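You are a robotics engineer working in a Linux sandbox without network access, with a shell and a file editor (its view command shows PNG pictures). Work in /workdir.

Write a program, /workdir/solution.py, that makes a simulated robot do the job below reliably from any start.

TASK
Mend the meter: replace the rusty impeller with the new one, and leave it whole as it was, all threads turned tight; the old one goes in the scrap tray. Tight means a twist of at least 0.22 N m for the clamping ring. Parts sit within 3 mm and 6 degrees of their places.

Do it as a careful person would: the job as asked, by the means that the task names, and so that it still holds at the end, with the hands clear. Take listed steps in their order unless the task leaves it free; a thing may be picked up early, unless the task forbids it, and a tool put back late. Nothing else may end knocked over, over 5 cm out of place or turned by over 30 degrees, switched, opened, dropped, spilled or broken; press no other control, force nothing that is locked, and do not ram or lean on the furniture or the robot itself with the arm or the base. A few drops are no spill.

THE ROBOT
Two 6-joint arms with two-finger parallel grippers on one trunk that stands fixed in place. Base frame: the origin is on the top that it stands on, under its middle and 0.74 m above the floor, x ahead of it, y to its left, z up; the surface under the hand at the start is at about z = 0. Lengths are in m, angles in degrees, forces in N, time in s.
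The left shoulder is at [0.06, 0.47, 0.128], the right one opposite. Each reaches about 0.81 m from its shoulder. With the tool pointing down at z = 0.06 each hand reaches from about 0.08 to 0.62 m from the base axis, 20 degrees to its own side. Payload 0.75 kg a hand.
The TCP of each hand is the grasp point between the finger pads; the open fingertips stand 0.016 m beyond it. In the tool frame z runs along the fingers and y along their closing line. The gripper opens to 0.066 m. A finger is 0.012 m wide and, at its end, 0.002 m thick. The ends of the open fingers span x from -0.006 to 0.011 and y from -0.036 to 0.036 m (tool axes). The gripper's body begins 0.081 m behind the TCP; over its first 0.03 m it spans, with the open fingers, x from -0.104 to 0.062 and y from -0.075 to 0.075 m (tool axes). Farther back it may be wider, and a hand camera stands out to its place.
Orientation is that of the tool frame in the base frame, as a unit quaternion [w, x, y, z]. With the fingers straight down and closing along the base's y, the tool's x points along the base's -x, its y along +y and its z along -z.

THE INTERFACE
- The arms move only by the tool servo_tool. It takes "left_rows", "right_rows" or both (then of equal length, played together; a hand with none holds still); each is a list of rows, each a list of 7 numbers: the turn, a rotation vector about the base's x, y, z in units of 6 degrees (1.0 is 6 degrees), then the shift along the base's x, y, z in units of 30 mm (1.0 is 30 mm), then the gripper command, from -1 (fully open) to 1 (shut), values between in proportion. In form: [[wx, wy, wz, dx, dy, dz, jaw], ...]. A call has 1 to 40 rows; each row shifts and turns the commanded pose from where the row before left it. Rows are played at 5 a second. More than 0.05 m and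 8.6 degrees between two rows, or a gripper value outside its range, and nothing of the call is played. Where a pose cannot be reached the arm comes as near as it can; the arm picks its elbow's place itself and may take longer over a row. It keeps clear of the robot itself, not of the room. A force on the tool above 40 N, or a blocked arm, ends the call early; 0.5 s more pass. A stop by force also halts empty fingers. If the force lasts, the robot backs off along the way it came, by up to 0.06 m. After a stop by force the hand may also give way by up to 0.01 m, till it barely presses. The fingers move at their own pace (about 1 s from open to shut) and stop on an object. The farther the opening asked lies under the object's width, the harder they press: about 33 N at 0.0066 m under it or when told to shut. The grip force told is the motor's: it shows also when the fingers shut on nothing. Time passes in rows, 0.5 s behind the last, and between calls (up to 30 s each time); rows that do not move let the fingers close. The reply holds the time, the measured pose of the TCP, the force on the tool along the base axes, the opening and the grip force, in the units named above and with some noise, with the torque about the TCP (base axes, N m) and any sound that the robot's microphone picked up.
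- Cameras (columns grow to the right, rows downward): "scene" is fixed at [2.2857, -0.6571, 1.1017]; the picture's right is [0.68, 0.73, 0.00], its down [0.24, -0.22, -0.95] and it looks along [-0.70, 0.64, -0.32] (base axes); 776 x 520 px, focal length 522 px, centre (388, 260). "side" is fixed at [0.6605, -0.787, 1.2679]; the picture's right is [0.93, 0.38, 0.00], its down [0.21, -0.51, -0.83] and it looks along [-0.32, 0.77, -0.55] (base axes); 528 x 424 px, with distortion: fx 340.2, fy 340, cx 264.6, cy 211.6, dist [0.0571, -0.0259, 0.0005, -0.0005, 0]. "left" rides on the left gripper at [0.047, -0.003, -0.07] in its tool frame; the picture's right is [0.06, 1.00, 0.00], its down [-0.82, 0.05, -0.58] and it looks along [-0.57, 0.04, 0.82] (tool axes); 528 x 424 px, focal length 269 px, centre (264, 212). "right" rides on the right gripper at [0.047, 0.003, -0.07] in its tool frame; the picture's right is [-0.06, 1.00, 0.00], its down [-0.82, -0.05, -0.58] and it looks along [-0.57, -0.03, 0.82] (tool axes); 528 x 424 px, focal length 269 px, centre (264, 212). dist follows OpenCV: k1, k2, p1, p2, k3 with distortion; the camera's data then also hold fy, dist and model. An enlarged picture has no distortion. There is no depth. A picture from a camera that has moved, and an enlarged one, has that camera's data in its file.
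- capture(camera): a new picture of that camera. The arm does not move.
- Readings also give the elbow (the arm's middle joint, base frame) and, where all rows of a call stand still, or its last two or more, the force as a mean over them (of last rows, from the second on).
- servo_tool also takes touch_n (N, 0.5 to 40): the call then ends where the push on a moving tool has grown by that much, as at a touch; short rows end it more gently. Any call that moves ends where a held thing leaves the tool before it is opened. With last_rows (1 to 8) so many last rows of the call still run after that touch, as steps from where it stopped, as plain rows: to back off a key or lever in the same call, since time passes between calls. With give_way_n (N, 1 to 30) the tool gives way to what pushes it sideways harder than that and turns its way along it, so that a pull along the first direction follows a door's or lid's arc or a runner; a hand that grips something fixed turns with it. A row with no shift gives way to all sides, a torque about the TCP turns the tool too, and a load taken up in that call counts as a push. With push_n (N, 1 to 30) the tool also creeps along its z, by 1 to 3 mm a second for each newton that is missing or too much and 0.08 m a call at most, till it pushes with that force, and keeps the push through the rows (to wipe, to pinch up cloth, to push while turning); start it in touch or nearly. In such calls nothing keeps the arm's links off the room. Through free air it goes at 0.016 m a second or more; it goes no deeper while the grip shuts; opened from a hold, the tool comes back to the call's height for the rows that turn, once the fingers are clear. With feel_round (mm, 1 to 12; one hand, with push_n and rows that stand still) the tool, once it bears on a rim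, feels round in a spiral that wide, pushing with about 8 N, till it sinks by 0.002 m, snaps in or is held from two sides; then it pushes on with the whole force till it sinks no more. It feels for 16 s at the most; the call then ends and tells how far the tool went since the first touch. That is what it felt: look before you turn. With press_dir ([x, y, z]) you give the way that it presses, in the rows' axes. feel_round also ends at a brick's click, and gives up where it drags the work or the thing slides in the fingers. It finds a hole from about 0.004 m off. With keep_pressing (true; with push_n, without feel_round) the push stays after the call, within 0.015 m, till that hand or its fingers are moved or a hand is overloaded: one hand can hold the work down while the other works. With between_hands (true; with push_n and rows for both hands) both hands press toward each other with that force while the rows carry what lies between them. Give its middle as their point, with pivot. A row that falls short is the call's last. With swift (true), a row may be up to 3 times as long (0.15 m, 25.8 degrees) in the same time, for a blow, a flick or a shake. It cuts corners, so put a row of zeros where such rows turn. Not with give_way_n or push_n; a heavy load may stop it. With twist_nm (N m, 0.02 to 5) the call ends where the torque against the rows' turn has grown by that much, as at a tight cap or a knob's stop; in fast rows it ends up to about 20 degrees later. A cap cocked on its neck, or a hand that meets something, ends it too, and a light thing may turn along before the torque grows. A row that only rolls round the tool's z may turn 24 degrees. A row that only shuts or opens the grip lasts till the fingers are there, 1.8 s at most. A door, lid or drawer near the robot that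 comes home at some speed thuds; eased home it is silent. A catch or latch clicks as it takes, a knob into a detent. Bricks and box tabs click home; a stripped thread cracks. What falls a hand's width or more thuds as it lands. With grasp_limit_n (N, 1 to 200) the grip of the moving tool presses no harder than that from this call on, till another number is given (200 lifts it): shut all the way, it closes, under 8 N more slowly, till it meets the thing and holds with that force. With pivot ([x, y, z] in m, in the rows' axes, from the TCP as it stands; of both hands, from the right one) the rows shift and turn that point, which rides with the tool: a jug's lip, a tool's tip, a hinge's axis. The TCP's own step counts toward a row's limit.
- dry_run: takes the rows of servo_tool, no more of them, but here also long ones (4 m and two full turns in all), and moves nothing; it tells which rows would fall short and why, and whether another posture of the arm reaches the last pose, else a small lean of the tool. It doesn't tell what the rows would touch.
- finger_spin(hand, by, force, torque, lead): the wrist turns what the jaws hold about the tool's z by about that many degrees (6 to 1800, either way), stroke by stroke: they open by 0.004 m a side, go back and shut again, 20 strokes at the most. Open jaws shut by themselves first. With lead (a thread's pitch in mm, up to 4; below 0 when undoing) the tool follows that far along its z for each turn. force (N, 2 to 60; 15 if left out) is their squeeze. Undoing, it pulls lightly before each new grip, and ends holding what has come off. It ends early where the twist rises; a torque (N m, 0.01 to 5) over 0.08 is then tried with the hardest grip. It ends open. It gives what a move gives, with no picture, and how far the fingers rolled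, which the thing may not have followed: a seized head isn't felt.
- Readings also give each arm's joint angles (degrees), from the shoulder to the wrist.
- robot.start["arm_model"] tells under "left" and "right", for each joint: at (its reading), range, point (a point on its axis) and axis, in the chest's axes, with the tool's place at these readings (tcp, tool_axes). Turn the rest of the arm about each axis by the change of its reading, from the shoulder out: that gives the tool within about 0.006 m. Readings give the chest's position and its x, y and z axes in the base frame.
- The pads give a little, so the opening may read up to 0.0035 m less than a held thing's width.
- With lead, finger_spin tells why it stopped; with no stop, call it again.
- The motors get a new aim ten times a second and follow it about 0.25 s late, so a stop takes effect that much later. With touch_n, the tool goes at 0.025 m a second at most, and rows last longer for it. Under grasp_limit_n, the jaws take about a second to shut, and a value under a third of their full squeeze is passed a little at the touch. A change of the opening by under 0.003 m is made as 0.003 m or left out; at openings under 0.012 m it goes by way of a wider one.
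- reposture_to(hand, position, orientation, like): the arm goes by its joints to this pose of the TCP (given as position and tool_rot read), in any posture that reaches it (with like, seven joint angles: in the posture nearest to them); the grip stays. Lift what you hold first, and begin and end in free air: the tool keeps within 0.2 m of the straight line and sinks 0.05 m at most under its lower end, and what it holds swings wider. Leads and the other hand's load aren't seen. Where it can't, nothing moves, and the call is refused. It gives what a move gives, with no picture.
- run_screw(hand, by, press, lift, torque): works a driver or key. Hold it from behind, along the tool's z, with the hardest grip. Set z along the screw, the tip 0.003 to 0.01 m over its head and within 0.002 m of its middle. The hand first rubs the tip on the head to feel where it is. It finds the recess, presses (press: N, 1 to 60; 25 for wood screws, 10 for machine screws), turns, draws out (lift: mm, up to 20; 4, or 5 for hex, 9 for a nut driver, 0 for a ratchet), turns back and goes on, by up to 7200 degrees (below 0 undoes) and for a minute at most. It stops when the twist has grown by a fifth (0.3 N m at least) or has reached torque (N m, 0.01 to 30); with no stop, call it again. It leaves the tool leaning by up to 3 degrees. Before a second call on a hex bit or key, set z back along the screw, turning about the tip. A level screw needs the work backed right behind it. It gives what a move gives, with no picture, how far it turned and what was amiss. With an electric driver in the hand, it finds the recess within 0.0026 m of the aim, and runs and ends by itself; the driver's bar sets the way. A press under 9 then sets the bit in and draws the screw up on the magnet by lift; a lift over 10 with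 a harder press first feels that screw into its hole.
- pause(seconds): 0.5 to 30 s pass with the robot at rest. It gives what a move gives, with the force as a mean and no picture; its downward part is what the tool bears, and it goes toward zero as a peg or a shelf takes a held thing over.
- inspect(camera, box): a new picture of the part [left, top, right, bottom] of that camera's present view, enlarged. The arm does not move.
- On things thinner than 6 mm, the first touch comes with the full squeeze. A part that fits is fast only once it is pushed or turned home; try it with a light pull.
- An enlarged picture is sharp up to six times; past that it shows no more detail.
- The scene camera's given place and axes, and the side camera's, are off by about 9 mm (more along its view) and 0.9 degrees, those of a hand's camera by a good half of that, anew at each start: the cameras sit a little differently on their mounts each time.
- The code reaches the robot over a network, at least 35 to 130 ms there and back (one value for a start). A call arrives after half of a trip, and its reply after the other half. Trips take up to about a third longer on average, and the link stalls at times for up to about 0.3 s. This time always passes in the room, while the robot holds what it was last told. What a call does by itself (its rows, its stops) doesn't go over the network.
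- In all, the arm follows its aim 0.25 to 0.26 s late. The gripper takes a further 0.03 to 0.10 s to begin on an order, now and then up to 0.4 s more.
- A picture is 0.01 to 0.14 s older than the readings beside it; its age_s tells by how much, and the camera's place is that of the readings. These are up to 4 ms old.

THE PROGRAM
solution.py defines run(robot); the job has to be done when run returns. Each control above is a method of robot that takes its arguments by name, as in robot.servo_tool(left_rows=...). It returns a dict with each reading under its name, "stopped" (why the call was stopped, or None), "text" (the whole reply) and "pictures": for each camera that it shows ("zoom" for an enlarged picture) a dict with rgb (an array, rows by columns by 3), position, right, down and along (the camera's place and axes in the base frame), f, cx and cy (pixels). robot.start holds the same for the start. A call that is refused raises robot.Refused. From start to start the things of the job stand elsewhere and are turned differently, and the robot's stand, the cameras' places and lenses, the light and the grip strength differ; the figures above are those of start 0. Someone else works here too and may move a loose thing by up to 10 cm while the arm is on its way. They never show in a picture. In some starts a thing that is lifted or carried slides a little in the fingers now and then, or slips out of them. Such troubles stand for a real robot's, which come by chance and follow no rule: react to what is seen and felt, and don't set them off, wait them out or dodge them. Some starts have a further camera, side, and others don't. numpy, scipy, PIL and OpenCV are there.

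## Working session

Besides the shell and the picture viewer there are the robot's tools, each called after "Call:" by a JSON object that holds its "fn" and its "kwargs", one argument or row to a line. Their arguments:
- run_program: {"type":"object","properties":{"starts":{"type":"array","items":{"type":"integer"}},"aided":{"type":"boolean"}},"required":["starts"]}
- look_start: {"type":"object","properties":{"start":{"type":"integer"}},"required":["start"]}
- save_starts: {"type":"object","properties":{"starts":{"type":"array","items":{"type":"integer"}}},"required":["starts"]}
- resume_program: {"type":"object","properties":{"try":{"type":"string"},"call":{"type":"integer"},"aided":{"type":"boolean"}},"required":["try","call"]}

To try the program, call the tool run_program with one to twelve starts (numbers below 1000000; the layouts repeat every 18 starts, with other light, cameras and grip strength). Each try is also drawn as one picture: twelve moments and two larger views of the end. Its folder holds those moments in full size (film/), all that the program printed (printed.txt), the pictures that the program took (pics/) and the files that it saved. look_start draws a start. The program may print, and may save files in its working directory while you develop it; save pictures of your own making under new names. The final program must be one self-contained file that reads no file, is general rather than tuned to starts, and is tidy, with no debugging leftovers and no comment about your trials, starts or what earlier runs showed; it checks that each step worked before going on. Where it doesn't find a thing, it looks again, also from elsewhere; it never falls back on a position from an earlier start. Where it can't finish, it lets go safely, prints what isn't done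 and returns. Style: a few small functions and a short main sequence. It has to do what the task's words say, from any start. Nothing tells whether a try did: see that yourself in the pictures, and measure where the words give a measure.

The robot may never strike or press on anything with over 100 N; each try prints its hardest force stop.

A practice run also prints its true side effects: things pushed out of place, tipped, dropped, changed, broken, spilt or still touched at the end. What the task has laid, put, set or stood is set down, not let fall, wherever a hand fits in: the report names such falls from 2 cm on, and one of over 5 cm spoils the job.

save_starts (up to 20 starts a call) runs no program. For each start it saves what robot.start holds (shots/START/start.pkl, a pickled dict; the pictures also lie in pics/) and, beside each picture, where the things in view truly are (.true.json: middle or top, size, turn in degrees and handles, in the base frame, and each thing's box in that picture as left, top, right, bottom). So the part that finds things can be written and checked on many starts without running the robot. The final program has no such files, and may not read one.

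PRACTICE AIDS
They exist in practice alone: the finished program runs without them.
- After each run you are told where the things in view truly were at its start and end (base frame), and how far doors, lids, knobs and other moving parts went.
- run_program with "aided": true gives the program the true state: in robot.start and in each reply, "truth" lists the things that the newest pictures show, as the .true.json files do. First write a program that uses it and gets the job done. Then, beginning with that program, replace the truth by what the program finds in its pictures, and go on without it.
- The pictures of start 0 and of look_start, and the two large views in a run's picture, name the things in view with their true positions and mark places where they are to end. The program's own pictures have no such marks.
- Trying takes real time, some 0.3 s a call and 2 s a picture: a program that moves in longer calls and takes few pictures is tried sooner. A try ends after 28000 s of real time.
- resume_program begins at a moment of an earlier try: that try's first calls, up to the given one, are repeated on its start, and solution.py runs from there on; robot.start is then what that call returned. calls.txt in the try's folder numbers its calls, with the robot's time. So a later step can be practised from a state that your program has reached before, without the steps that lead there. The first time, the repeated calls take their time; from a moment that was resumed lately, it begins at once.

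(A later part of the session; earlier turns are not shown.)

```bash
cd /workdir && d=$(ls -d runs/* | tail -1); echo $d; grep -v "roll \|look \|make_way\|sweep" $d/log.txt | sed 's/  */ /g' | cut -c1-170 | head -90
```

```text
runs/046_start413
 279 432.9 glide l miss [-1.2 -0.4 3.8 -0.4 0.4 -0.3] p[-153.6 159.1 168.2] wr-150 F[-0.8 -0.9 -4.9] T0.04 w66.0
 280 434.0 glide l miss [ 1.8 0.2 0.4 -0.2 0. 0.1] p[-150.6 159.8 200.4] wr-150 F[-0.5 -0.4 -4.2] T-0.03 w66.0
 281 438.4 glide l miss [ 0.9 -0.2 2.1 -0.3 -0. -0.5] p[-128.1 242.8 202.5] wr-13 F[-3.2 -6.7 2.9] T-0.1 w66.0
 282 439.3 glide l miss [-0.4 0. -0.1 -0.1 -0.3 0.1] p[-129.4 243. 199.9] wr-12 F[ 0.5 -0.6 3.6] T-0.07 w66.0
 282 439.3 find_again left register
 282 439.3 search left register
 283 443.9 glide l miss [-0.4 -1. -0.9 -0. 0.6 0.7] p[-129.8 242. 199.1] wr-149 F[-0.4 1.7 -1.4] T0.06 w66.0
 284 444.7 glide l miss [-0.1 -0.4 -0.8 -0.2 0.1 0.1] p[-129.6 242.6 199.2] wr-150 F[ 4.3 3.8 -3.3] T0.03 w66.0
 285 444.7 ** TILTED plate [-0.005, 0.242, 0.017] 122
 285 444.7 ** TILTED register [-0.172, 0.288, 0.013] 180
 285 444.7 ** TILTED hood [0.302, -0.259, -0.713] 180
 287 447.1 ** TILTED rusty impeller [-0.144, 0.16, 0.014] 107
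 293 454.2 ** TILTED ring [0.351, 0.337, 0.008] 180
 296 458.2 glide l miss [ 2.8 -0.8 -0.6 0.1 -0. 0.7] p[-126.2 242.2 149.4] wr150 F[-0.8 0.2 2.7] T-0.05 w66.0
 307 471.3 FALLEN register [303, 305, 307] [-171. 285. 0.] [0.48 0.63 0.66] TRUE [-0.172, 0.288, 0.013] tilt 180 err [ 1.4 -2.6 0.5] tilt 178 foot -0
 307 471.3 stand_up left register
 307 471.3 lift_fallen left register
 307 471.3 set_opening l 0.066 p[-125.2 242.6 146.9] wr-149 F[-0.1 -0.2 0.6] T0.08 w66.0
 308 489.9 glide l miss [-1.9 -0.5 3.1 -0.2 0.1 -1. ] p[-130.9 242.5 153.1] wr54 F[ 4.3 3.2 -2.5] T-0.05 w66.0
 309 490.9 glide l miss [ 1.5 -0.3 -0.5 -0.2 0.1 0.1] p[-168.3 282.2 149.5] wr66 F[-1.4 -2.7 3.1] T-0.1 w66.0
 310 492.3 glide l miss [-0.4 -0.5 1. -0.3 0.3 0.2] p[-170.2 282. 73.5] wr66 F[ 0. -0.8 2.4] T-0.01 w66.0
 311 492.3 pinch left register -1.309 0
 312 493.7 glide l miss [-1.5 -1.4 1. -0.2 0.3 0.2] p[-171.2 281.1 60.2] wr66 F[-0.5 -2.2 2.9] T-0.01 w66.0
 313 494.7 glide l miss [-0.2 -0.1 0.5 -0.1 0.4 0.1] p[-170. 282.4 45.6] wr66 F[-0.8 -0.6 4.5] T0.06 w66.0
 314 495.8 glide l miss [ 0. 0.3 -0.4 -0. 0.4 -0.1] p[-169.8 282.8 33.7] wr66 F[-0.1 -0.9 4.3] T0.02 w66.0
 315 496.8 glide l miss [ 1. 1.6 -1.2 0.4 -0.6 -0.1] p[-168.8 284.2 26.9] wr66 F[2.1 0.3 2.1] T-0.06 w66.0
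 316 498.0 glide l miss [-1.8 -1. 0.1 -0.5 0.2 -0.2] p[-171.6 281.5 22.6] wr66 F[-1.1 -1.1 3.7] T-0.09 w66.0
 317 499.0 glide l miss [ 0.1 1.1 -1.1 0. -0.1 -0. ] p[-169.7 283.6 21.3] wr66 F[-5.9 -2.5 -1.3] T-0.01 w66.0
 318 500.4 set_opening l 0 p[-167.9 284.6 20.6] wr66 F[-5.6 -1.6 0. ] T0.07 w46.7
 319 501.6 glide l miss [-1.4 -0.9 0.5 -0.3 0.4 0.1] p[-169.3 283.7 41.2] wr66 F[-0.2 1. -5.5] T0.04 w46.7
 320 503.2 glide l miss [ 2.2 0.9 0.4 -0.3 0.4 0. ] p[-165.8 285.5 150.4] wr66 F[ 0.1 1.2 -5.1] T0.05 w46.5
 320 503.2 set_down left register ([497.5 327.8 0. ] y-108 t180.0) 3.142 0.02968
 321 504.3 glide l miss [-0.3 0.3 0.4 0.2 -0.2 0.2] p[-126.3 246.3 150.8] wr55 F[ 3.3 6.2 -3.1] T0.1 w46.5
 322 509.2 glide l miss [-6.1 -1.9 -0.6 0.2 -0.3 0. ] p[490.4 322.7 149.9] wr-89 F[-10.2 2.4 -2.4] T0.1 w46.5
 323 510.8 glide l miss [ 1.5 -0.1 -2. -0.1 0.2 -0.5] p[498. 324.5 44.9] wr-90 F[ 0.8 -0.5 3.6] T-0.07 w46.5
 324 511.8 glide l miss [0.4 0.6 1.5 0.1 0.5 0.1] p[496.9 325.3 34.9] wr-90 F[1.4 0.5 3.2] T-0.08 w46.5
 325 512.9 glide l miss [-0.3 1.1 -0.1 -0. 0.2 0. ] p[496.2 325.8 28.3] wr-90 F[0.9 0.2 3.5] T-0.07 w46.5
 326 513.9 glide l miss [-1. 1.2 -0.7 -0. 0.2 0. ] p[495.5 325.8 21.2] wr-90 F[2.2 0.6 3.9] T-0.1 w46.5
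 327 515.5 push l 3 p[495.6 325.7 21.1] wr-90 F[ 2.8 -0.2 6.2] T-0.09 w46.5
 328 516.9 set_opening l 0.066 p[495. 325.7 18.6] wr-90 F[2.5 0.3 2.1] T0.02 w65.7
 329 518.0 glide l miss [ 2. -0.9 2.1 -0. 0.1 0.4] p[497. 324.9 32.7] wr-89 F[ 1.4 -0.7 -5. ] T-0.01 w65.7
 330 519.8 glide l miss [-0.9 -1.3 -1.5 -0.8 0.6 -0.5] p[492.9 320.5 31. ] wr-89 lean37 F[-8.3 5.7 1.1] T-0.09 w65.7
 331 519.8 FIT register pic 331 [0.69 0.7 0.69 0.7 ] step [-1.5 -1.4 -0.1 0. 0. 0. ] err [-0.5 4.4 -0.1] tilt 180.0/180 yaw -108/30.0
 331 519.8 pinch left register -1.885 0.6632
 332 522.4 glide l miss [ 0.7 1.1 2.1 0.4 0.4 -0.1] p[493. 321.6 27. ] wr-89 lean38 F[ 1.6 -1.3 3. ] T0.01 w65.7
 333 523.6 glide l miss [-0.2 0.5 -0.8 0.2 -0.2 0.1] p[492.1 321. 21.9] wr-89 lean38 F[1.8 0.5 3.4] T0.0 w65.7
 334 524.7 glide l miss [-1. 0.4 -1.3 0.2 -0.3 -0.2] p[491.2 320.8 17. ] wr-89 lean38 F[-0.3 2.2 2.4] T0.01 w65.7
 335 525.5 glide l miss [ 0.3 -0.7 -0.3 0. -0.5 -0.1] p[492.6 319.8 18. ] wr-89 lean38 F[-8.9 4.3 0.9] T-0.02 w65.7
 336 527.4 set_opening l 0 p[492.9 319.5 18. ] wr-89 lean38 F[-6.8 3.5 1.2] T-0.1 w46.7
 337 528.9 glide l miss [ 0.7 0.2 -0.8 0.1 -0.2 0.3] p[493.6 319.7 42.2] wr-89 lean38 F[-0.1 -0.6 -6. ] T-0.04 w46.7
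 337 528.9 set_down left register ([497.5 327.8 0. ] y-108 t180.0) 1.571 -0.9076
 338 532.1 glide l miss [-0.9 -0.2 -1.5 1.2 0.2 0.5] p[498. 331.8 54.6] wr-90 lean51 F[-9.7 -0.7 1. ] T0.07 w46.7
 339 533.1 glide l miss [-0.9 -1.1 0.9 -0.2 0.2 -0.2] p[498. 330.9 43.7] wr-91 lean52 F[-7.7 0. 1.9] T-0.05 w46.7
 340 534.2 glide l miss [-0.9 0.4 -0.1 -0.4 0.6 -0.1] p[498. 332.4 37.3] wr-91 lean53 F[-6.1 -1.2 2.7] T-0.12 w46.7
 341 535.2 glide l miss [ 1.1 0.5 1.5 -0.2 -0.1 0.3] p[500. 332.5 32.5] wr-90 lean52 F[0.6 0.6 3.1] T-0.02 w46.7
 342 536.8 push l 3 p[500.1 332.1 32.2] wr-90 lean52 F[0.5 1.5 6.5] T-0.11 w46.7
 343 538.3 set_opening l 0.066 p[500.6 331.9 28.6] wr-90 lean52 F[2.2 0.6 2.6] T0.0 w65.7
 344 539.3 glide l miss [ 1.7 0.2 -0.2 0.1 -0.6 -0.3] p[502.2 332.1 40.4] wr-90 lean52 F[-0.1 0.5 -5.4] T0.1 w65.7
 345 542.5 glide l miss [-2.3 -0.4 -0.6 -0.4 1.1 -0.2] p[494.7 320.3 41.7] wr-89 lean37 F[-8.3 6.1 1.5] T-0.09 w65.7
 346 542.5 ** TILTED register [0.505, 0.323, 0.024] 90
 346 542.5 FIT register pic 346 [0.35 0.35 0.38 0.45] step [ 5.4 0.7 0.9 -1.9 0.6 0.8] err [-0.6 4.4 0.7] tilt 88.0/90 yaw -107/-18.0
 346 542.5 pinch left register -1.885 0.6632
 347 545.5 glide l miss [-1.1 0.5 -1.3 0.7 0.2 0. ] p[501.4 321.9 34.1] wr-89 lean39 F[-9.3 4.9 0.8] T0.01 w65.7
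 348 546.5 glide l miss [-0.7 0.8 0.9 0.3 -0. -0.1] p[501.7 322.2 30. ] wr-90 lean38 F[-1.5 0.1 4.2] T-0.02 w65.7
 349 547.5 glide l miss [ 1. -0.5 -0.3 0.2 -0.2 0.2] p[503.4 320.9 28.9] wr-89 lean38 F[-6. 2.9 1.6] T-0.02 w65.7
 350 549.0 set_opening l 0 p[504.8 319.8 28.4] wr-89 lean38 F[ 2.1 -1.7 1.6] T0.06 w46.4
 351 550.4 glide l miss [-1.1 1. -1.6 0.1 0.1 0.2] p[503.7 320.8 51.8] wr-89 lean38 F[-0.2 -0.1 -6.1] T-0.01 w46.4
 351 550.4 set_down left register ([497.5 327.8 0. ] y-108 t180.0) -0.9076
 352 553.6 glide l miss [1.3 2.6 1.5 1. 0.6 0.5] p[500.1 334.5 45.8] wr-90 lean51 F[-10.9 -1.1 1. ] T0.07 w46.4
 353 554.7 glide l miss [-0.7 -0.7 0.7 -0.1 0.1 -0. ] p[498.1 331.2 33.2] wr-90 lean52 F[1.4 1.4 2.9] T-0.1 w46.4
 354 555.7 glide l miss [ 0.3 -1.7 -0.3 -0.4 0.2 0.2] p[499.2 330.3 25.9] wr-90 lean52 F[-10.3 -0.6 2.6] T-0.09 w46.4
 355 556.7 glide l miss [-0.1 -1.1 2.3 -0.6 -0.3 -0.1] p[498.8 330.9 21.6] wr-91 lean52 F[2.9 0.5 7.3] T-0.11 w46.4
 356 558.4 push l 3 p[499. 331. 21.6] wr-90 lean53 F[4.3 0.1 6.6] T-0.13 w46.4
 357 559.6 set_opening l 0.066 p[497.8 332. 18.2] wr-90 lean52 F[-1.1 -0.6 2.2] T0.07 w66.0
 358 560.8 glide l miss [ 0.1 -0.3 0.3 -0.2 -0.6 0.1] p[497.9 331.7 38.5] wr-90 lean52 F[ 1. -0.5 -6.2] T0.07 w66.0
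 359 563.0 glide l miss [ 0.8 -2.8 -0.9 0. 0.7 -0.4] p[498.6 329.3 149.1] wr-91 F[-0.3 -0.1 -4.6] T-0.06 w66.0
 360 564.1 glide l miss [-1.9 3.1 0.5 0.3 0.4 0.2] p[494.6 330.8 120.5] wr-90 F[1.9 0.1 3.8] T-0.1 w66.0
 361 564.1 FIT register pic 361 [0.68 0.68] step [-0.3 1.4 0. 0. 0. 82. ] err [-1.8 5.2 0. ] tilt 0.0/0 yaw 82/-98.0
 361 564.1 FAILED the register has been turned
 361 564.1 set_opening l 0.066 p[493.9 331. 119.8] wr-90 F[1.9 0.1 3.8] T-0.1 w66.0
 362 566.4 glide l miss [ 1. -1.4 1.2 -0.1 -0.5 -0. ] p[494.9 329.6 141. ] wr-90 F[-0.1 0.2 -5. ] T0.03 w66.0
 363 567.6 glide l miss [ 0.2 -0.3 -2.4 0. 0.1 0.3] p[494.1 330.7 197.6] wr-90 F[ 0.1 -1.1 -3.9] T0.1 w66.0
 364 570.6 glide l miss [ 0.1 1.9 5.7 -0.2 -0.3 -0.7] p[351.1 338.9 205.7] wr-1 F[ 7.4 -3. 3. ] T-0.16 w66.0
 365 571.5 glide l miss [ 0.5 0.2 -1.5 0. -0.1 0.5] p[351.5 337.2 198.5] wr0 F[1.6 1.8 3.7] T-0.11 w66.0
 365 571.5 find_again left ring
 365 571.5 search left ring
 366 576.5 glide l miss [ 0.5 -0.6 -0.1 -0.4 0.1 -0.4] p[352. 336.6 199.9] wr150 F[ 1.1 -1. -3.6] T-0.12 w66.0
 367 577.3 glide l miss [-0.2 -0.1 1.3 -0.1 -0.1 0.3] p[351.3 337.1 201.3] wr150 F[ 8. -1.9 2.2] T-0.1 w66.0
 379 590.6 glide l miss [ 3.2 -0.7 2.2 0.3 0. -0.3] p[354.2 338.3 152.2] wr-150 F[ 0.5 -1.3 3.6] T0.09 w66.0
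 390 603.7 FALLEN ring [380, 384, 388] [351. 339. 0.] [0.33 0.35 0.54] TRUE [0.351, 0.337, 0.008] tilt 180 err [-0.8 3.6 0.4] tilt 177 foot -1
```

```bash
cd /workdir; tail -60 runs/046_start413/log.txt | cut -c1-260; wc -l src/*.py
```

```text
 547  887.0        glide l miss [ 0.2  0.3 -0.8  0.1 -0.1  0.2] p[-145.7  164.2   17.2] wr-104 F[-1.4 -1.1  3.2] T0.04 w27.8
 548  888.0        glide l miss [ 0.1 -0.8  0.5  0.2 -0.2 -0. ] p[-145.9  163.2   18.5] wr-104 F[ 1.7  2.6 -1.9] T0.06 w27.8
 549  889.2        set_opening l 0 p[-145.8  163.    18.8] wr-104 F[3.1 2.8 0.8] T0.09 w11.4
 550  890.4       glide l miss [-0.9 -0.4 -0.4  0.1 -0.1  0.3] p[-146.7  162.6   38.3] wr-104 F[ 1.  -0.3 -5.7] T0.04 w11.4
 551  892.0       glide l miss [ 2.6  3.1 -1.  -0.1 -0.1  0. ] p[-143.2  166.1  149. ] wr-104 F[-0.7  0.7 -5.6] T0.06 w11.4
 551  892.0    set_down left rusty impeller ([-201.4   67.3    0. ] y-33 t180.0) 1.868 -0.02064
 552  898.3       glide l miss [-1.5 -1.2 -1.2  0.1 -0.3 -0.8] p[-200.6   64.6  148.8] wr89 F[ 6.4 10.5 -3.4] T-0.04 w11.4
 553  899.9       glide l miss [ 0.6  0.4 -1.3  0.6 -0.2  0.5] p[-198.5   66.2   44.7] wr90 F[ 0.6 -1.4  2.9] T-0.06 w11.4
 554  901.0       glide l miss [-0.6  0.4  0.8 -0.3 -0.1  0.1] p[-199.7   66.2   33.7] wr90 F[-0.3 -1.1  2.5] T0.0 w11.4
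 555  902.0       glide l miss [ 1.   1.4  0.2 -0.1 -0.1 -0.1] p[-198.    67.2   27.5] wr90 F[0.2 0.7 2.5] T-0.03 w11.4
 556  903.0       glide l miss [ 0.3 -0.8  0.9 -0.1 -0.3  0.1] p[-198.8   65.    21.9] wr90 F[5.6 9.4 1.1] T-0.08 w11.4
 557  904.6       push l 3 p[-200.5   62.6   19.2] wr90 F[ 0.9  0.3 11.7] T-0.08 w11.4
 558  905.9       set_opening l 0.0276 p[-201.7   60.8   16.2] wr90 F[-1.1 -1.1  3.3] T0.07 w27.6
 559  906.9      glide l miss [ 0.4 -0.5 -0.6 -0.1 -0.1  0.1] p[-201.4   60.3   27.6] wr90 F[-0.7  0.  -5.9] T0.03 w27.6
 560  908.7      glide l miss [-0.  -0.6 -0.6 -3.5 -4.6  1.1] p[-198.1   57.6   30.8] wr90 lean32 F[ 3.1 10.2  1.1] T0.1 w27.6
 561  908.7      look 561 [ 0.6  0.8  0.2 -0.1 -0.1 -0.1] 
 561  908.7    FIT rusty impeller pic 561 [0.34 0.35 0.36 0.36] step [1.2 2.8 0.1 0.  0.  0. ] err [ 4.4 -2.7  0.3] tilt 107.0/107 yaw -33/-33.0
 561  908.7    pinch left rusty impeller -0.576 0.6632
 562  911.8       glide l miss [-0.6 -3.1  7.  -3.6 -4.7  0.9] p[-197.4   57.9   31.2] wr90 lean32 F[2.2 9.6 1.6] T0.08 w27.6
 563  913.0       glide l miss [-0.8 -3.2  6.4 -3.3 -4.7  0.7] p[-197.7   57.8   30.7] wr90 lean32 F[ 3.  10.4  1.9] T0.08 w27.6
 564  914.2       glide l miss [-1.  -3.5  6.6 -3.3 -4.7  0.7] p[-197.9   57.5   30.7] wr90 lean32 F[ 2.6 10.4  0.8] T0.06 w27.6
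 565  915.4       glide l miss [-1.  -3.7  6.6 -3.4 -4.6  0.8] p[-197.9   57.3   30.7] wr90 lean32 F[2.4 9.  1. ] T0.06 w27.6
 566  916.7       glide l miss [-1.  -3.8  6.6 -3.4 -4.6  0.7] p[-197.9   57.2   30.7] wr90 lean32 F[2.  8.5 0.6] T0.05 w27.6
 567  917.7       glide l miss [-1.  -3.9  6.6 -3.4 -4.6  0.7] p[-197.9   57.1   30.7] wr90 lean32 F[1.8 8.5 0.9] T0.0 w27.6
 568  918.5       glide l miss [-1.  -4.   6.6 -3.4 -4.6  0.7] p[-197.9   57.    30.7] wr90 lean32 F[2.3 7.5 0.9] T0.09 w27.6
 569  919.4       glide l miss [-0.8 -3.9  6.6 -3.4 -4.6  0.7] p[-197.7   57.1   30.7] wr90 lean32 F[2.2 7.1 1.2] T0.03 w27.6
 570  920.2       glide l miss [-0.8 -4.   6.6 -3.4 -4.6  0.7] p[-197.7   57.    30.7] wr90 lean32 F[1.8 6.2 2.1] T0.04 w27.6
 571  921.0       glide l miss [-0.8 -4.1  6.6 -3.4 -4.6  0.7] p[-197.7   56.9   30.7] wr90 lean32 F[2.1 6.4 1.6] T0.05 w27.6
 572  921.9       glide l miss [-0.8 -4.2  6.6 -3.4 -4.6  0.7] p[-197.7   56.8   30.7] wr90 lean32 F[1.5 7.2 1.5] T0.04 w27.6
 573  922.7       glide l miss [-0.8 -4.2  6.6 -3.4 -4.6  0.7] p[-197.7   56.8   30.7] wr90 lean32 F[2.6 6.9 1.3] T0.03 w27.6
 574  923.5       glide l miss [-0.8 -4.3  6.6 -3.4 -4.6  0.7] p[-197.7   56.7   30.7] wr90 lean32 F[1.9 6.  1.3] T0.03 w27.6
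 575  924.3       glide l miss [-0.8 -4.4  6.5 -3.4 -4.6  0.7] p[-197.7   56.6   30.6] wr90 lean32 F[1.5 6.  0.8] T0.02 w27.6
 576  925.1       glide l miss [-0.8 -4.4  6.6 -3.4 -4.6  0.7] p[-197.7   56.6   30.6] wr90 lean32 F[0.5 5.9 1.9] T0.02 w27.6
 577  926.0       glide l miss [-0.8 -4.6  6.6 -3.4 -4.6  0.7] p[-197.7   56.3   30.6] wr90 lean32 F[1.  5.8 1.3] T0.03 w27.6
 578  926.8       glide l miss [-0.8 -4.6 13.2 -3.4 -4.6  0.7] p[-197.7   56.3   30.6] wr90 lean32 F[1.9 6.2 0.4] T0.03 w27.6
 579  928.2       set_opening l 0 p[-197.3   56.9   31. ] wr89 lean32 F[1.6 6.8 0.9] T0.09 w0.0
 579  928.2     XX Mishap the fingers missed the fallen rusty impeller
 579  928.2  FAILED the fingers missed the fallen rusty impeller
 580  930.1    set_opening l 0.066 p[-197.4   56.5   30.9] wr90 lean32 F[0.7 6.6 0.6] T0.07 w66.0
 581  930.9    glide l miss [ -0.   -0.1 -20.    0.   -0.    0. ] p[-197.4   56.4   30.9] wr90 lean32 F[1.9 6.1 0.1] T0.11 w66.0
 581  930.9   XX Mishap the robot refused a call: row 1 steps farther than a row can; nothing moved
 581  930.9  PRINT Stopped: the robot refused a call: row 1 steps farther than a row can; nothing moved. Not done: then hood
 581  930.9  withdraw
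 581  930.9   make_way
 582  931.8      glide l miss [ -0.1   0.  -20.2  -0.    0.   -0. ] p[-197.5   56.5   30.7] wr90 lean32 F[1.6 5.8 0.7] T0.1 w66.0
 582  931.8     XX Mishap the robot refused a call: row 7 steps farther than a row can; nothing moved
 582  931.8   PRINT The hands are not yet clear: the robot refused a call: row 7 steps farther than a row can; nothing moved
 582  931.8   make_way
 583  932.8      glide l miss [  0.   0. -20.  -0.   0.  -0.] p[-197.5   56.5   30.7] wr90 lean32 F[0.7 4.7 1.4] T0.08 w66.0
 583  932.8     XX Mishap the robot refused a call: row 7 steps farther than a row can; nothing moved
 583  932.8   PRINT The hands are not yet clear: the robot refused a call: row 7 steps farther than a row can; nothing moved
 583  932.8   make_way
 584  933.7      glide l miss [ -0.   -0.1 -20.    0.   -0.    0. ] p[-197.5   56.3   30.7] wr90 lean32 F[1.6 4.5 1.3] T0.06 w66.0
 584  933.7     XX Mishap the robot refused a call: row 7 steps farther than a row can; nothing moved
 584  933.7   PRINT The hands are not yet clear: the robot refused a call: row 7 steps farther than a row can; nothing moved
 584  933.7   make_way
 585  934.7      glide l miss [  0.1   0.  -20.1   0.    0.1  -0. ] p[-197.4   56.4   30.6] wr90 lean32 F[1.7 4.3 1. ] T0.14 w66.0
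 585  934.7     XX Mishap the robot refused a call: row 7 steps farther than a row can; nothing moved
 585  934.7   PRINT The hands are not yet clear: the robot refused a call: row 7 steps farther than a row can; nothing moved
 585  934.7  END cpu 98 rss 566
  103 src/10_geometry.py
   57 src/20_view.py
   54 src/25_fingers.py
  158 src/30_bench.py
  201 src/35_parts.py
  245 src/40_arm.py
  286 src/50_survey.py
  215 src/60_handling.py
   98 src/65_fallen.py
  124 src/70_main.py
 1541 total
```

```bash
cd /workdir; cat src/10_geometry.py src/35_parts.py src/40_arm.py
```

```text
"""Mend the water meter: swap its rusty impeller for the new one.

The hand cameras are calibrated on the fingers and located on the grain of the
bench, which tells where each hand truly is. The meter is taken apart onto free
bench, the impellers are swapped, and the parts go back in reverse order.
Lengths are in metres and angles in radians unless a name says otherwise.
"""
import copy
from collections import namedtuple
from functools import lru_cache

import cv2
import numpy as np
from scipy.optimize import least_squares
from scipy.spatial.transform import Rotation

MM = 0.001
DEG = np.pi / 180
UP = np.array([0.0, 0.0, 1.0])


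class Trouble(Exception):
    """A step that did not work out."""


class Mishap(Trouble):
    """A grip or a move that went wrong and is worth another try."""


# ------------------------------------------------------------------ geometry

def turn(vector):
    return Rotation.from_rotvec(vector).as_matrix()


def turn_vector(matrix):
    return Rotation.from_matrix(matrix).as_rotvec()


def wrap(angle):
    return (angle + np.pi) % (2 * np.pi) - np.pi


def norm(vector):
    return np.linalg.norm(vector, axis=-1)


class Pose(namedtuple("Pose", "p R")):
    """A place and the axes there; `a @ b` is b, given in a, seen from outside."""

    def __matmul__(self, other):
        return Pose(self.p + self.R @ other.p, self.R @ other.R)

    def inverse(self):
        return Pose(-self.R.T @ self.p, self.R.T)

    def place(self, points):
        return self.p + np.asarray(points) @ self.R.T

    def nudged(self, step):
        return Pose(self.p + step[:3], turn(step[3:]) @ self.R)

    def step_to(self, other):
        return np.r_[other.p - self.p, turn_vector(other.R @ self.R.T)]

    def raised(self, height):
        return Pose(self.p + height * UP, self.R)

    @property
    def yaw(self):
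        return np.arctan2(-self.R[0, 1], self.R[1, 1])

    @property
    def tilt(self):
        return np.arctan2(norm(self.R[:2, 2]), self.R[2, 2])


def upright(xy, z=0.0, yaw=0.0):
    return Pose(np.array([xy[0], xy[1], z]), turn(yaw * UP))


def pointing_down(xy, z, yaw):
    return upright(xy, z, yaw) @ Pose(np.zeros(3), np.diag([-1.0, 1.0, -1.0]))


def leaning(angle):
    """A turn about the y axis: the hand's closing line."""
    return Pose(np.zeros(3), turn([0, angle, 0]))


def heading(yaw):
    return np.array([np.cos(yaw), np.sin(yaw), 0.0])


def apart(one, other):
    """The level distance between two places, or arrays of them."""
    return norm(np.asarray(one)[..., :2] - np.asarray(other)[..., :2])


def circle(radius, z, count=48):
    angles = np.arange(count) * 2 * np.pi / count
    return np.c_[radius * np.cos(angles), radius * np.sin(angles), np.full(count, z)]



# ------------------------------------------------------------------ the parts

COLOURS = {
    "blue": lambda light, red, blue: (red < -0.12) & (blue > 0.22),
    "red": lambda light, red, blue: (red > 0.5) & (blue > -0.4) & (red + blue > 0.45),
    "white": lambda light, red, blue: (abs(red) < 0.1) & (abs(blue) < 0.15) & (light > -0.45),
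    "slate": lambda light, red, blue: (abs(red) < 0.12) & (blue > -0.08) & (blue < 0.25) & (light < -0.15),
    "brass": lambda light, red, blue: blue < -0.17 - 2.3 * abs(red),
    "rust": lambda light, red, blue: (red > 0.33) & (red < 0.8) & (blue > -0.2 - 1.1 * red) & (light < -0.25),
}
THREAD_TURNS = 3


def coloured(view, colour):
    return COLOURS[colour](view.light, view.tint[..., 0], view.tint[..., 1]).astype(np.float32)


def rim(radius, z, count=40, flutes=0.0):
    """Short strokes, as pairs of points, round a circle that may have 30 flutes of some depth."""
    angles = np.arange(count)[:, None] * 2 * np.pi / count + [0, 0.01]
    radii = radius + flutes * np.cos(30 * angles)
    return np.dstack([radii * np.cos(angles), radii * np.sin(angles), np.full_like(radii, z)])


def vanes():
    """Short strokes along the upper, outer and lower edges of an impeller's seven vanes."""
    one = [[[r, side, 15.5], [r + 1, side, 15.5]] for r in (7, 10, 13, 16) for side in (-0.8, 0.8)]
    one += [[[17.8, -0.5, 15.5], [17.8, 0.5, 15.5]]] * 2
    one += [[[18.2, 0, z], [18.2, 0, z + 1]] for z in (2, 5, 8, 11)]
    one += [[[r, 0, -0.5], [r + 1, 0, -0.5]] for r in (10, 12, 14, 16)]
    return np.vstack([np.array(one) @ turn(k * 2 * np.pi / 7 * UP).T for k in range(7)])


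class Part:
    """A round part. Its own origin is the point on its axis where the TCP grips it.

    Sizes are given in mm over the part's foot: `drums` (radius, bottom, top, bore)
    fill it out, `edges` show from above and `underside` from below, and the circle
    `face` has its colour. In the meter its foot goes in at the height `entry` and
    comes to rest at `seat`. On its side it rests at the tilt `lying`, in degrees.
    """

    def __init__(self, name, colour, drums, edges, underside, face, grip, opening, entry, seat, lying, spokes=0):
        self.name, self.colour = name, colour
        self.drums = (np.array(drums) - [0, grip, grip, 0]) * MM
        self.edges, self.underside = ((np.vstack(strokes) - grip * UP) * MM for strokes in (edges, underside))
        self.face = (circle(*face, 24) - grip * UP) * MM
        self.width = 2 * self.drums[-1, 0]
        self.grip, self.opening, self.lying = grip * MM, opening * MM, lying * DEG
        self.entry, self.seat = (entry + grip) * MM, (seat + grip) * MM
        self.vaned = "impeller" in name
        self.period = 2 * np.pi / spokes if spokes else 0
        self.pose, self.dial, self.turns = None, None, 0

    def shows(self, points, eye):
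        """Which of the part's own points its drums leave in sight of an eye."""
        seen = np.ones(len(points), bool)
        for radius, bottom, top, bore in self.drums:
            for z in np.linspace(bottom, top, 6):
                share = (z - points[:, 2:]) / (eye[2] - points[:, 2:])
                out = norm((points + share * (eye - points))[:, :2])
                seen &= (share[:, 0] < 0.004) | (out > radius - 0.1 * MM) | (out < bore)
        return seen

    def fallen(self):
        """The same part as it is handled after a fall: seen from all sides, and gripped by its first drum."""
        model, waist = copy.copy(self), self.drums[0, 1:3].mean()
        model.drums = self.drums - [0, waist, waist, 0]
        model.edges = np.vstack([self.edges, self.underside]) - waist * UP
        model.face = model.edges[::3, 0] * 0.92
        model.grip, model.width, model.dial = self.grip + waist, 2 * self.drums[0, 0], None
        model.opening = min(model.width + 0.02, FULL_OPENING)
        return model

    def foot(self, pose):
        """The height of the part's lowest point at a pose."""
        return pose.place(self.edges[:, 0])[:, 2].min()

    def resting(self, place, tilt, yaw):
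        """The part's pose on top of a place, with its axis tilted toward a yaw."""
        pose = upright(place, 0, yaw) @ leaning(tilt)
        return pose.raised(place[2] - self.foot(pose))


def make_parts():
    """The parts of the meter from the top down, and the new impeller."""
    hood = Part("hood", "blue", drums=[(32.1, 0, 28, 0), (27.4, 28, 54, 0)],
                edges=[rim(27.4, 54), rim(20.6, 54), rim(32.1, 29), rim(32.3, 0)], underside=[rim(29.6, 0)],
                face=(24, 54), grip=50, opening=66, entry=100, seat=50, lying=100)
    register = Part("register", "white", drums=[(23.6, 0, 24, 0)],
                    edges=[rim(22.5, 26), rim(23.75, 24.5), rim(23.8, 0, 60)], underside=[rim(12.2, 0, 60)],
                    face=(20.5, 26), grip=21, opening=66, entry=84, seat=74, lying=90)
    ring = Part("ring", "brass", drums=[(28.5, 0, 15, 25.5), (28.5, 13.5, 15, 16)],
                edges=[rim(28.2, 15.8, 120, 0.35), rim(16, 16, 120, 0.2), rim(28.7, 1, 60)],
                underside=[rim(26.3, 0, 120, 0.35), rim(16, 13, 60)],
                face=(19.5, 16), grip=19, opening=66, entry=84, seat=58, lying=90, spokes=30)
    plate = Part("plate", "slate", drums=[(21.8, 2, 8.5, 0), (11, 8.5, 25.5, 0)],
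                 edges=[rim(10, 27.7), rim(11.4, 25.8), rim(11.5, 8.7), rim(21.8, 9, 60), rim(21.8, 2)],
                 underside=[rim(8, 0)], face=(7, 28), grip=30, opening=44, entry=78, seat=56, lying=122)
    impellers = [Part(name, colour, drums=[(3.8, 17, 42, 0), (5.5, 42, 50, 0)],
                      edges=[rim(5.5, 50, 28), rim(5.7, 44.5, 24), rim(5.9, 42.5, 24), rim(3.9, 16, 12), vanes()],
                      underside=[[[[*spot[:2], z], [*spot[:2], z + 1]] for spot in circle(3.9, 0, 6) for z in (22, 30)]],
                      face=(3, 50), grip=52, opening=32, entry=66, seat=28, lying=107, spokes=7)
                 for name, colour in (("rusty impeller", "rust"), ("new impeller", "white"))]
    ring.turns = THREAD_TURNS
    return [hood, register, ring, plate, *impellers]


@lru_cache(12)
def slopes(view, sigma):
    """The products of the picture's slopes across and down, summed over its colours."""
    logs = np.log(blur(view.rgb, sigma) + 12) * sigma
    down, across = np.gradient(logs, axis=(0, 1))
    return np.dstack([(across * across).sum(axis=2), (across * down).sum(axis=2), (down * down).sum(axis=2)])


def placed(points, guess, steps):
    """A part's own points at each of many steps from a pose."""
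    spins = Rotation.from_rotvec(steps[:, 3:] * [1, 1, 0]) * Rotation.from_rotvec(steps[:, 3:] * UP)
    return guess.place(steps[:, :3])[:, None] + points @ (guess.R @ spins.as_matrix()).transpose(0, 2, 1)


def mean_in_sight(view, points, values):
    clear = view.sample(view.clear, points)
    return (values * clear).sum(axis=1) / np.maximum(clear.sum(axis=1), 0.3 * clear.shape[1])


def edge_match(view, part, guess, steps, sigma):
    """How well the picture's edges follow those of the part, at each of many steps from a pose."""
    edges = part.edges[part.shows(part.edges[:, 0], guess.inverse().place(view.pose.p))]
    starts = placed(edges[:, 0], guess, steps)
    along = view.pixels(placed(edges[:, 1], guess, steps)) - view.pixels(starts)
    x, y = np.moveaxis(along / (norm(along)[..., None] + 1e-9), -1, 0)
    xx, xy, yy = np.moveaxis(view.sample(slopes(view, sigma), starts), -1, 0)
    across = np.sqrt(abs(y * y * xx - 2 * x * y * xy + x * x * yy))
    lengthwise = np.sqrt(abs(x * x * xx + 2 * x * y * xy + y * y * yy))
    return mean_in_sight(view, starts, (across - lengthwise) / (across + lengthwise + 0.05))


def likeness(view, part, guess, steps, sigma):
    """How well the picture shows the part at each of many steps from a pose: edges, colour."""
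    face = placed(part.face, guess, steps)
    colour = view.sample(blur(coloured(view, part.colour), 1.5), face)
    return edge_match(view, part, guess, steps, sigma), mean_in_sight(view, face, colour)


def best_fit(views, part, guess, shift, lean):
    """How much the pictures look like the part at its best pose near a guess, and that pose."""
    spread = np.r_[np.array(shift) * MM, np.array(lean) * DEG, part.period / 2]
    random = np.random.default_rng(0)
    steps, kept = random.uniform(-1, 1, (3000, 6)) * spread, np.zeros((1, 6))
    for sigma, shrink in (2.5, 0.2), (2.0, 0.12), (1.5, 0.07), (1.0, 0.04), (1.0, 0.02), (1.0, 0.01):
        steps = np.vstack([kept, steps])
        edges, face = np.mean([likeness(view, part, guess, steps, sigma) for view in views], axis=0)
        order = np.argsort(0.01 * norm(steps[:, :5] / (spread[:5] + 1e-9)) ** 2 - edges - 0.3 * face)
        kept = steps[order[:int(4 + 200 * shrink)]]
        steps = kept[random.integers(len(kept), size=1200)] + random.normal(size=(1200, 6)) * spread * shrink
    return edges[order[0]] * min(0.6 + face[order[0]], 1), guess @ Pose(kept[0, :3], turn(kept[0, 3:] * [1, 1, 0]))


def fit_part(view, part, guess, shift, lean=(0, 0)):
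    """The part's pose near a guess, or None if the picture does not show it there.

    It is sought within `shift` (mm) along the guess's axes and `lean` (degrees)
    about them; a long shift or a lean counts only where it fits clearly better.
    """
    score, pose = 0, None
    for share in 0.2, 1:
        for slant in sorted({(0, 0), lean}):
            found = best_fit([view], part, guess, share * np.array(shift), slant)
            score, pose = found if found[0] > score + 0.025 else (score, pose)
    if score < 0.28:
        return None
    return pose if part.dial is None else pose @ upright([0, 0], yaw=dial_turn(read_dial(view, pose), part.dial))


def fit_fallen(views, part, place):
    """The pose, at any tilt, in which a fallen part lies near a place on what bears it, or None."""
    def merit(fit):
        score, pose = fit
        borne = -6 * MM < part.foot(pose) - place[2] < 18 * MM
        return borne * (score + 0.08 * (pose.tilt > 150 * DEG))

    lies = [(0, 0), (np.pi, 0)] + [(part.lying, yaw * DEG) for yaw in range(0, 360, 45)]
    fits = [best_fit(views, part, part.resting(place, *lie), (16, 16, 16), (24, 24)) for lie in lies]
    fits = [best_fit(views, part, pose, (4, 4, 4), (9, 9)) for _, pose in sorted(fits, key=merit)[-3:]]
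    best = max(fits, key=merit)
    return best[1] if merit(best) > (0.2 if part.vaned else 0.36) else None


def read_dial(view, pose):
    """The print on the register's dial, ring by ring, as Fourier terms."""
    rings = np.array([circle(radius * MM, 3 * MM, 720) for radius in range(4, 18)])
    return np.fft.rfft(view.sample(view.light, pose.place(rings)))[:, 1:]


def dial_turn(dial, first):
    agreement = np.fft.irfft(np.r_[0, (dial * first.conj()).sum(axis=0)])
    return wrap(agreement.argmax() * 2 * np.pi / len(agreement))

# ------------------------------------------------------------------- the arms

JOINTS = [0, 1, 3, 4, 5, 6]
SAG = 0.01
HAND_LENGTH = 0.2
REACH = 0.594
LEAST_BEND = 30 * DEG
WRIST_RANGE = 150 * DEG
ERROR_SPREAD = np.r_[np.full(6, 3 * DEG), np.repeat([1.5 * MM, 0.4 * DEG, 4 * MM, 0.6 * DEG], 3)]
ERROR_NOISE = np.repeat([0.5 * MM, 0.12 * DEG], 3)


class Chain:
    """The kinematics of one arm."""

    def __init__(self, model, chest):
        self.at = np.radians(model["at"])[JOINTS]
        self.points = np.array(model["point"])[JOINTS] + chest
        self.axes = np.array(model["axis"])[JOINTS]
        self.axes /= norm(self.axes)[:, None]
        tool_axes = Rotation.from_matrix(np.transpose(model["tool_axes"])).as_matrix()
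        self.tool = Pose(model["tcp"] + chest, tool_axes)
        self.shoulder = self.points[1]

    def forward(self, joints):
        """The tool's pose and its Jacobian."""
        link, axes, points = upright([0, 0]), [], []
        for axis, point, spin in zip(self.axes, self.points, turn(self.axes * (joints - self.at)[:, None])):
            axes.append(link.R @ axis)
            points.append(link.place(point))
            link = link @ Pose(point - spin @ point, spin)
        tool = link @ self.tool
        return tool, np.vstack([np.cross(axes, tool.p - np.array(points)).T, np.transpose(axes)])

    def inverse(self, pose, joints):
        """The joint angles for a pose, or for the nearest one that leaves the elbow bent."""
        stretch = pose.place(-HAND_LENGTH * UP) - self.shoulder
        pose = Pose(pose.p - stretch * max(0, 1 - REACH / norm(stretch)), pose.R)
        joints = np.r_[joints[:2], max(joints[2], LEAST_BEND), joints[3:]]
        for _ in range(30):
            tool, jacobian = self.forward(joints)
            change = np.linalg.solve(jacobian, tool.step_to(pose))
            joints = joints + change / max(1, abs(change).max() / 0.5)
            if abs(change).max() < 1e-4:
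                return joints
        raise Trouble("a place lies out of the arm's reach")

    def bearing(self, xy):
        return np.arctan2(xy[1] - self.shoulder[1], xy[0] - self.shoulder[0])

    def overreach(self, point):
        """How far a place lies beyond where the tool can point down; below zero within."""
        return apart(point, self.shoulder) - np.sqrt(REACH ** 2 - (point[2] + HAND_LENGTH - self.shoulder[2]) ** 2)


class Arm:
    """One arm with its gripper and camera. Its poses are true ones, not readings."""

    def __init__(self, robot, name, bench):
        self.robot, self.name, self.bench = robot, name, bench
        self.chain = Chain(robot.start["arm_model"][name], np.array(robot.start["chest position"]))
        self.side = np.sign(self.chain.shoulder[1])
        self.lag = np.zeros(6)
        self.views, self.model, self.residue = [], np.zeros(len(ERROR_SPREAD)), np.zeros(6)
        self.jaw, self.part, self.hold, self.sounds = -1.0, None, None, []
        self.read(robot.start)
        self.command = pointing_down(self.told.p, self.told.p[2] + SAG, self.told.yaw)
        self.mount = self.told_mount = self.told.inverse() @ View(robot.start["pictures"][name]).told
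        self.wood = WOOD_TINT

    def call(self, control, **arguments):
        try:
            return control(**arguments)
        except self.robot.Refused as refusal:
            raise Mishap(f"the robot refused a call: {refusal}") from None

    def read(self, reply):
        w, x, y, z = reply[self.name + "_tool_rot"]
        self.told = Pose(np.array(reply[self.name + "_position"]), Rotation.from_quat([x, y, z, w]).as_matrix())
        self.joints = self.chain.inverse(self.told, np.radians(reply[self.name + "_joint angles"])[JOINTS])
        self.opening = reply[self.name + "_grip_width"]
        self.force = np.array(reply[self.name + "_force"])
        self.twist = reply[self.name + "_moment"][2]
        self.stopped = reply.get("stopped")
        self.sounds.append(reply.get("heard") or "")

    def error_terms(self, joints):
        """How offsets of the joints, of the tool and of the arm's foot displace the tool."""
        tool, jacobian = self.chain.forward(joints)
        foot = np.eye(6)
        foot[:3, 3:] = np.cross(np.eye(3), tool.p - self.chain.shoulder).T
        return np.hstack([jacobian, np.kron(np.eye(2), tool.R), foot]) * ERROR_SPREAD

    def learn(self, views):
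        """Refit the model of the readings' error, with more views that have been located."""
        self.views += views
        terms = np.vstack([view.terms / ERROR_NOISE[:, None] for view in self.views])
        errors = np.array([view.tool.step_to(view.pose @ self.mount.inverse()) for view in self.views])
        normal = terms.T @ terms + np.eye(len(self.model))
        self.model = np.linalg.solve(normal, terms.T @ (errors / ERROR_NOISE).ravel())
        self.residue = errors[-1] - self.views[-1].terms @ self.model

    def error(self, joints):
        away = joints - self.views[-1].joints if self.views else 0
        closeness = np.exp(-norm(away / np.array([0.4, 0.4, 0.6, 0.4, 0.8, 2.0])) ** 2)
        return self.error_terms(joints) @ self.model + closeness * self.residue

    @property
    def pose(self):
        return self.told.nudged(self.error(self.joints))

    def picture(self):
        """A picture from the hand, posed by the error model."""
        view = View(self.call(self.robot.capture, camera=self.name)["pictures"][self.name])
        view.joints, view.terms = self.joints, self.error_terms(self.joints)
        view.tool = view.told @ self.told_mount.inverse()
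        self.develop(view)
        return view

    def develop(self, view):
        view.pose = view.tool.nudged(self.error(view.joints)) @ self.mount
        view.clear = 1 - finger_shadow(view, self.mount, self.opening)
        balance(view, self.wood)

    def look(self):
        """A picture from the hand, located on the bench; it tells the arm where it is."""
        view = self.picture()
        factors = self.bench.link(view, 0.03) + self.bench.bolt_factors(view, 6 * MM)
        if factors:
            adjust([view], factors + [near(view, np.repeat([4 * MM, 1.5 * DEG], 3))])
            self.learn([view])
        whole = copy.copy(view)
        view.rgb = view.light = view.tint = view.wood = view.clear = None
        return whole

    def joints_for(self, pose, joints):
        for _ in range(2):
            told = pose.nudged(-self.error(joints))
            back = max(self.chain.overreach(told.p), 0) * heading(self.chain.bearing(told.p))
            joints = self.chain.inverse(Pose(told.p - back, told.R), joints)
        return joints

    def wrist(self, pose):
        """How far the wrist is rolled from its middle at a pose."""
        return wrap(pose.yaw - self.chain.bearing(pose.p))

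    def path(self, target, speed):
        """Joint angles, one set a row, along a straight way that the wrist can roll."""
        start = self.pose
        rolls = [self.wrist(pose) + self.chain.bearing(pose.p) for pose in (start, target)]
        roll = (rolls[1] - rolls[0]) * UP
        lean = turn_vector(turn(-roll) @ target.R @ start.R.T)
        lean = lean * (norm(lean) > 0.4 * DEG)
        count = int(np.ceil(max(norm(target.p - start.p) / (0.2 * speed), (norm(roll) + norm(lean)) / (7 * DEG), 1)))
        path = [self.joints]
        for share in np.arange(1, count + 1) / count:
            pose = Pose(start.p + share * (target.p - start.p), turn(share * roll) @ turn(share * lean) @ start.R)
            path.append(self.joints_for(pose, path[-1]))
        return path

    def play(self, aims, **options):
        """Send joint aims as rows; the first is the aim that the arm already has."""
        sag = self.chain.inverse(Pose(self.chain.forward(aims[0])[0].p + SAG * UP, self.command.R), aims[0]) - aims[0]
        poses = [self.chain.forward(aims[0] + sag)[0]]
        for before, after in zip(aims, aims[1:]):
            step = self.chain.forward(before)[0].step_to(self.chain.forward(after)[0])
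            count = 1 + int(max(norm(step[:3]) / 0.045, norm(step[3:]) / (8.2 * DEG)))
            poses += [self.chain.forward(aim + sag)[0] for aim in np.linspace(before, after, count + 1)[1:]]
        for first in range(0, len(poses) - 1, 40):
            batch = poses[first:first + 41]
            rows = [self.row(before, after) for before, after in zip(batch, batch[1:])]
            self.read(self.call(self.robot.servo_tool, **{self.name + "_rows": rows}, **options))
            self.command = self.told if self.stopped else batch[-1]
            self.lag = self.lag * (not self.stopped)
            if self.stopped and "torque grew" in self.stopped:
                return
            if self.stopped:
                raise Mishap(self.stopped.split(";")[0])

    def row(self, before, after):
        step = before.step_to(after)
        return [*(step[3:] / (6 * DEG)).tolist(), *(step[:3] / 0.03).tolist(), self.jaw]

    def fits_at(self, pose):
        """Whether the hand can stand at a pose without meeting the robot itself."""
        told = self.chain.forward(self.joints_for(pose, self.path(pose, 1.0)[-1]))[0]
        reply = self.call(self.robot.dry_run, **{self.name + "_rows": [self.row(self.command, told)]})
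        return "no clear posture" not in reply["text"]

    def lead(self, change):
        """How far the aims must lead the joints, against their friction, after a change of these."""
        friction = np.array([0.25, 1.48 * apart(self.told.p, self.chain.shoulder), 0.43, 0, 0, 0]) * DEG
        self.lag = np.clip(self.lag + 10 * change, -friction, friction)
        return self.lag

    def glide(self, target, speed=0.15):
        """One straight move."""
        path = self.path(target, speed)
        aims = [path[0] + self.lag]
        self.play(aims + [after + self.lead(after - before) for before, after in zip(path, path[1:])])

    def descend(self, target, stride=0.015):
        """Come down on a pose in ever shorter steps, each correcting the last, unless something is in the way."""
        for _ in range(16):
            height = self.pose.p[2] - target.p[2]
            if height < 2 * MM:
                return
            step = min(height / 2, stride) if height > 7 * MM else height
            self.glide(target.raised(height - step), 2.6 * step)
            if self.pose.p[2] - target.p[2] > height - step + 2 * MM and self.force[2] > 6.5:
                return

    def rise(self, z):
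        """Go straight up to a height, slowly at first, and stand the tool upright there."""
        start = self.pose
        if z - start.p[2] > 0.03:
            self.glide(start.raised(0.02), 0.04)
        if z - start.p[2] > 4 * MM:
            self.glide(pointing_down(start.p, z, start.yaw), 0.12)

    def push(self, force, rows=5):
        """Creep down, or ease up, till the tool bears with a force."""
        self.lead(np.linalg.solve(self.chain.forward(self.joints)[1], np.r_[-0.005 * UP, 0, 0, 0]))
        self.play([self.joints] * (rows + 1), push_n=force, press_dir=[0, 0, -1])

    def roll(self, angle, step=8 * DEG, **options):
        """Turn the wrist alone; above zero is anticlockwise from above."""
        count = int(np.ceil(abs(angle) / step))
        sense = np.sign(self.chain.forward(self.joints)[1][5, 5])
        self.play(np.linspace(self.joints, self.joints + sense * angle * np.eye(6)[5], count + 1), **options)

    def set_opening(self, opening):
        jaw = float(1 - 2 * min(opening / FULL_OPENING, 1))
        if jaw != self.jaw:
            self.jaw = jaw
            self.play([self.joints] * 3)

    @property
    def load(self):
        """The pose of the part in the hand."""
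        return self.pose @ self.hold

    def holds(self, part):
        return self.jaw == 1 and abs(self.opening - part.width) < 4 * MM
```

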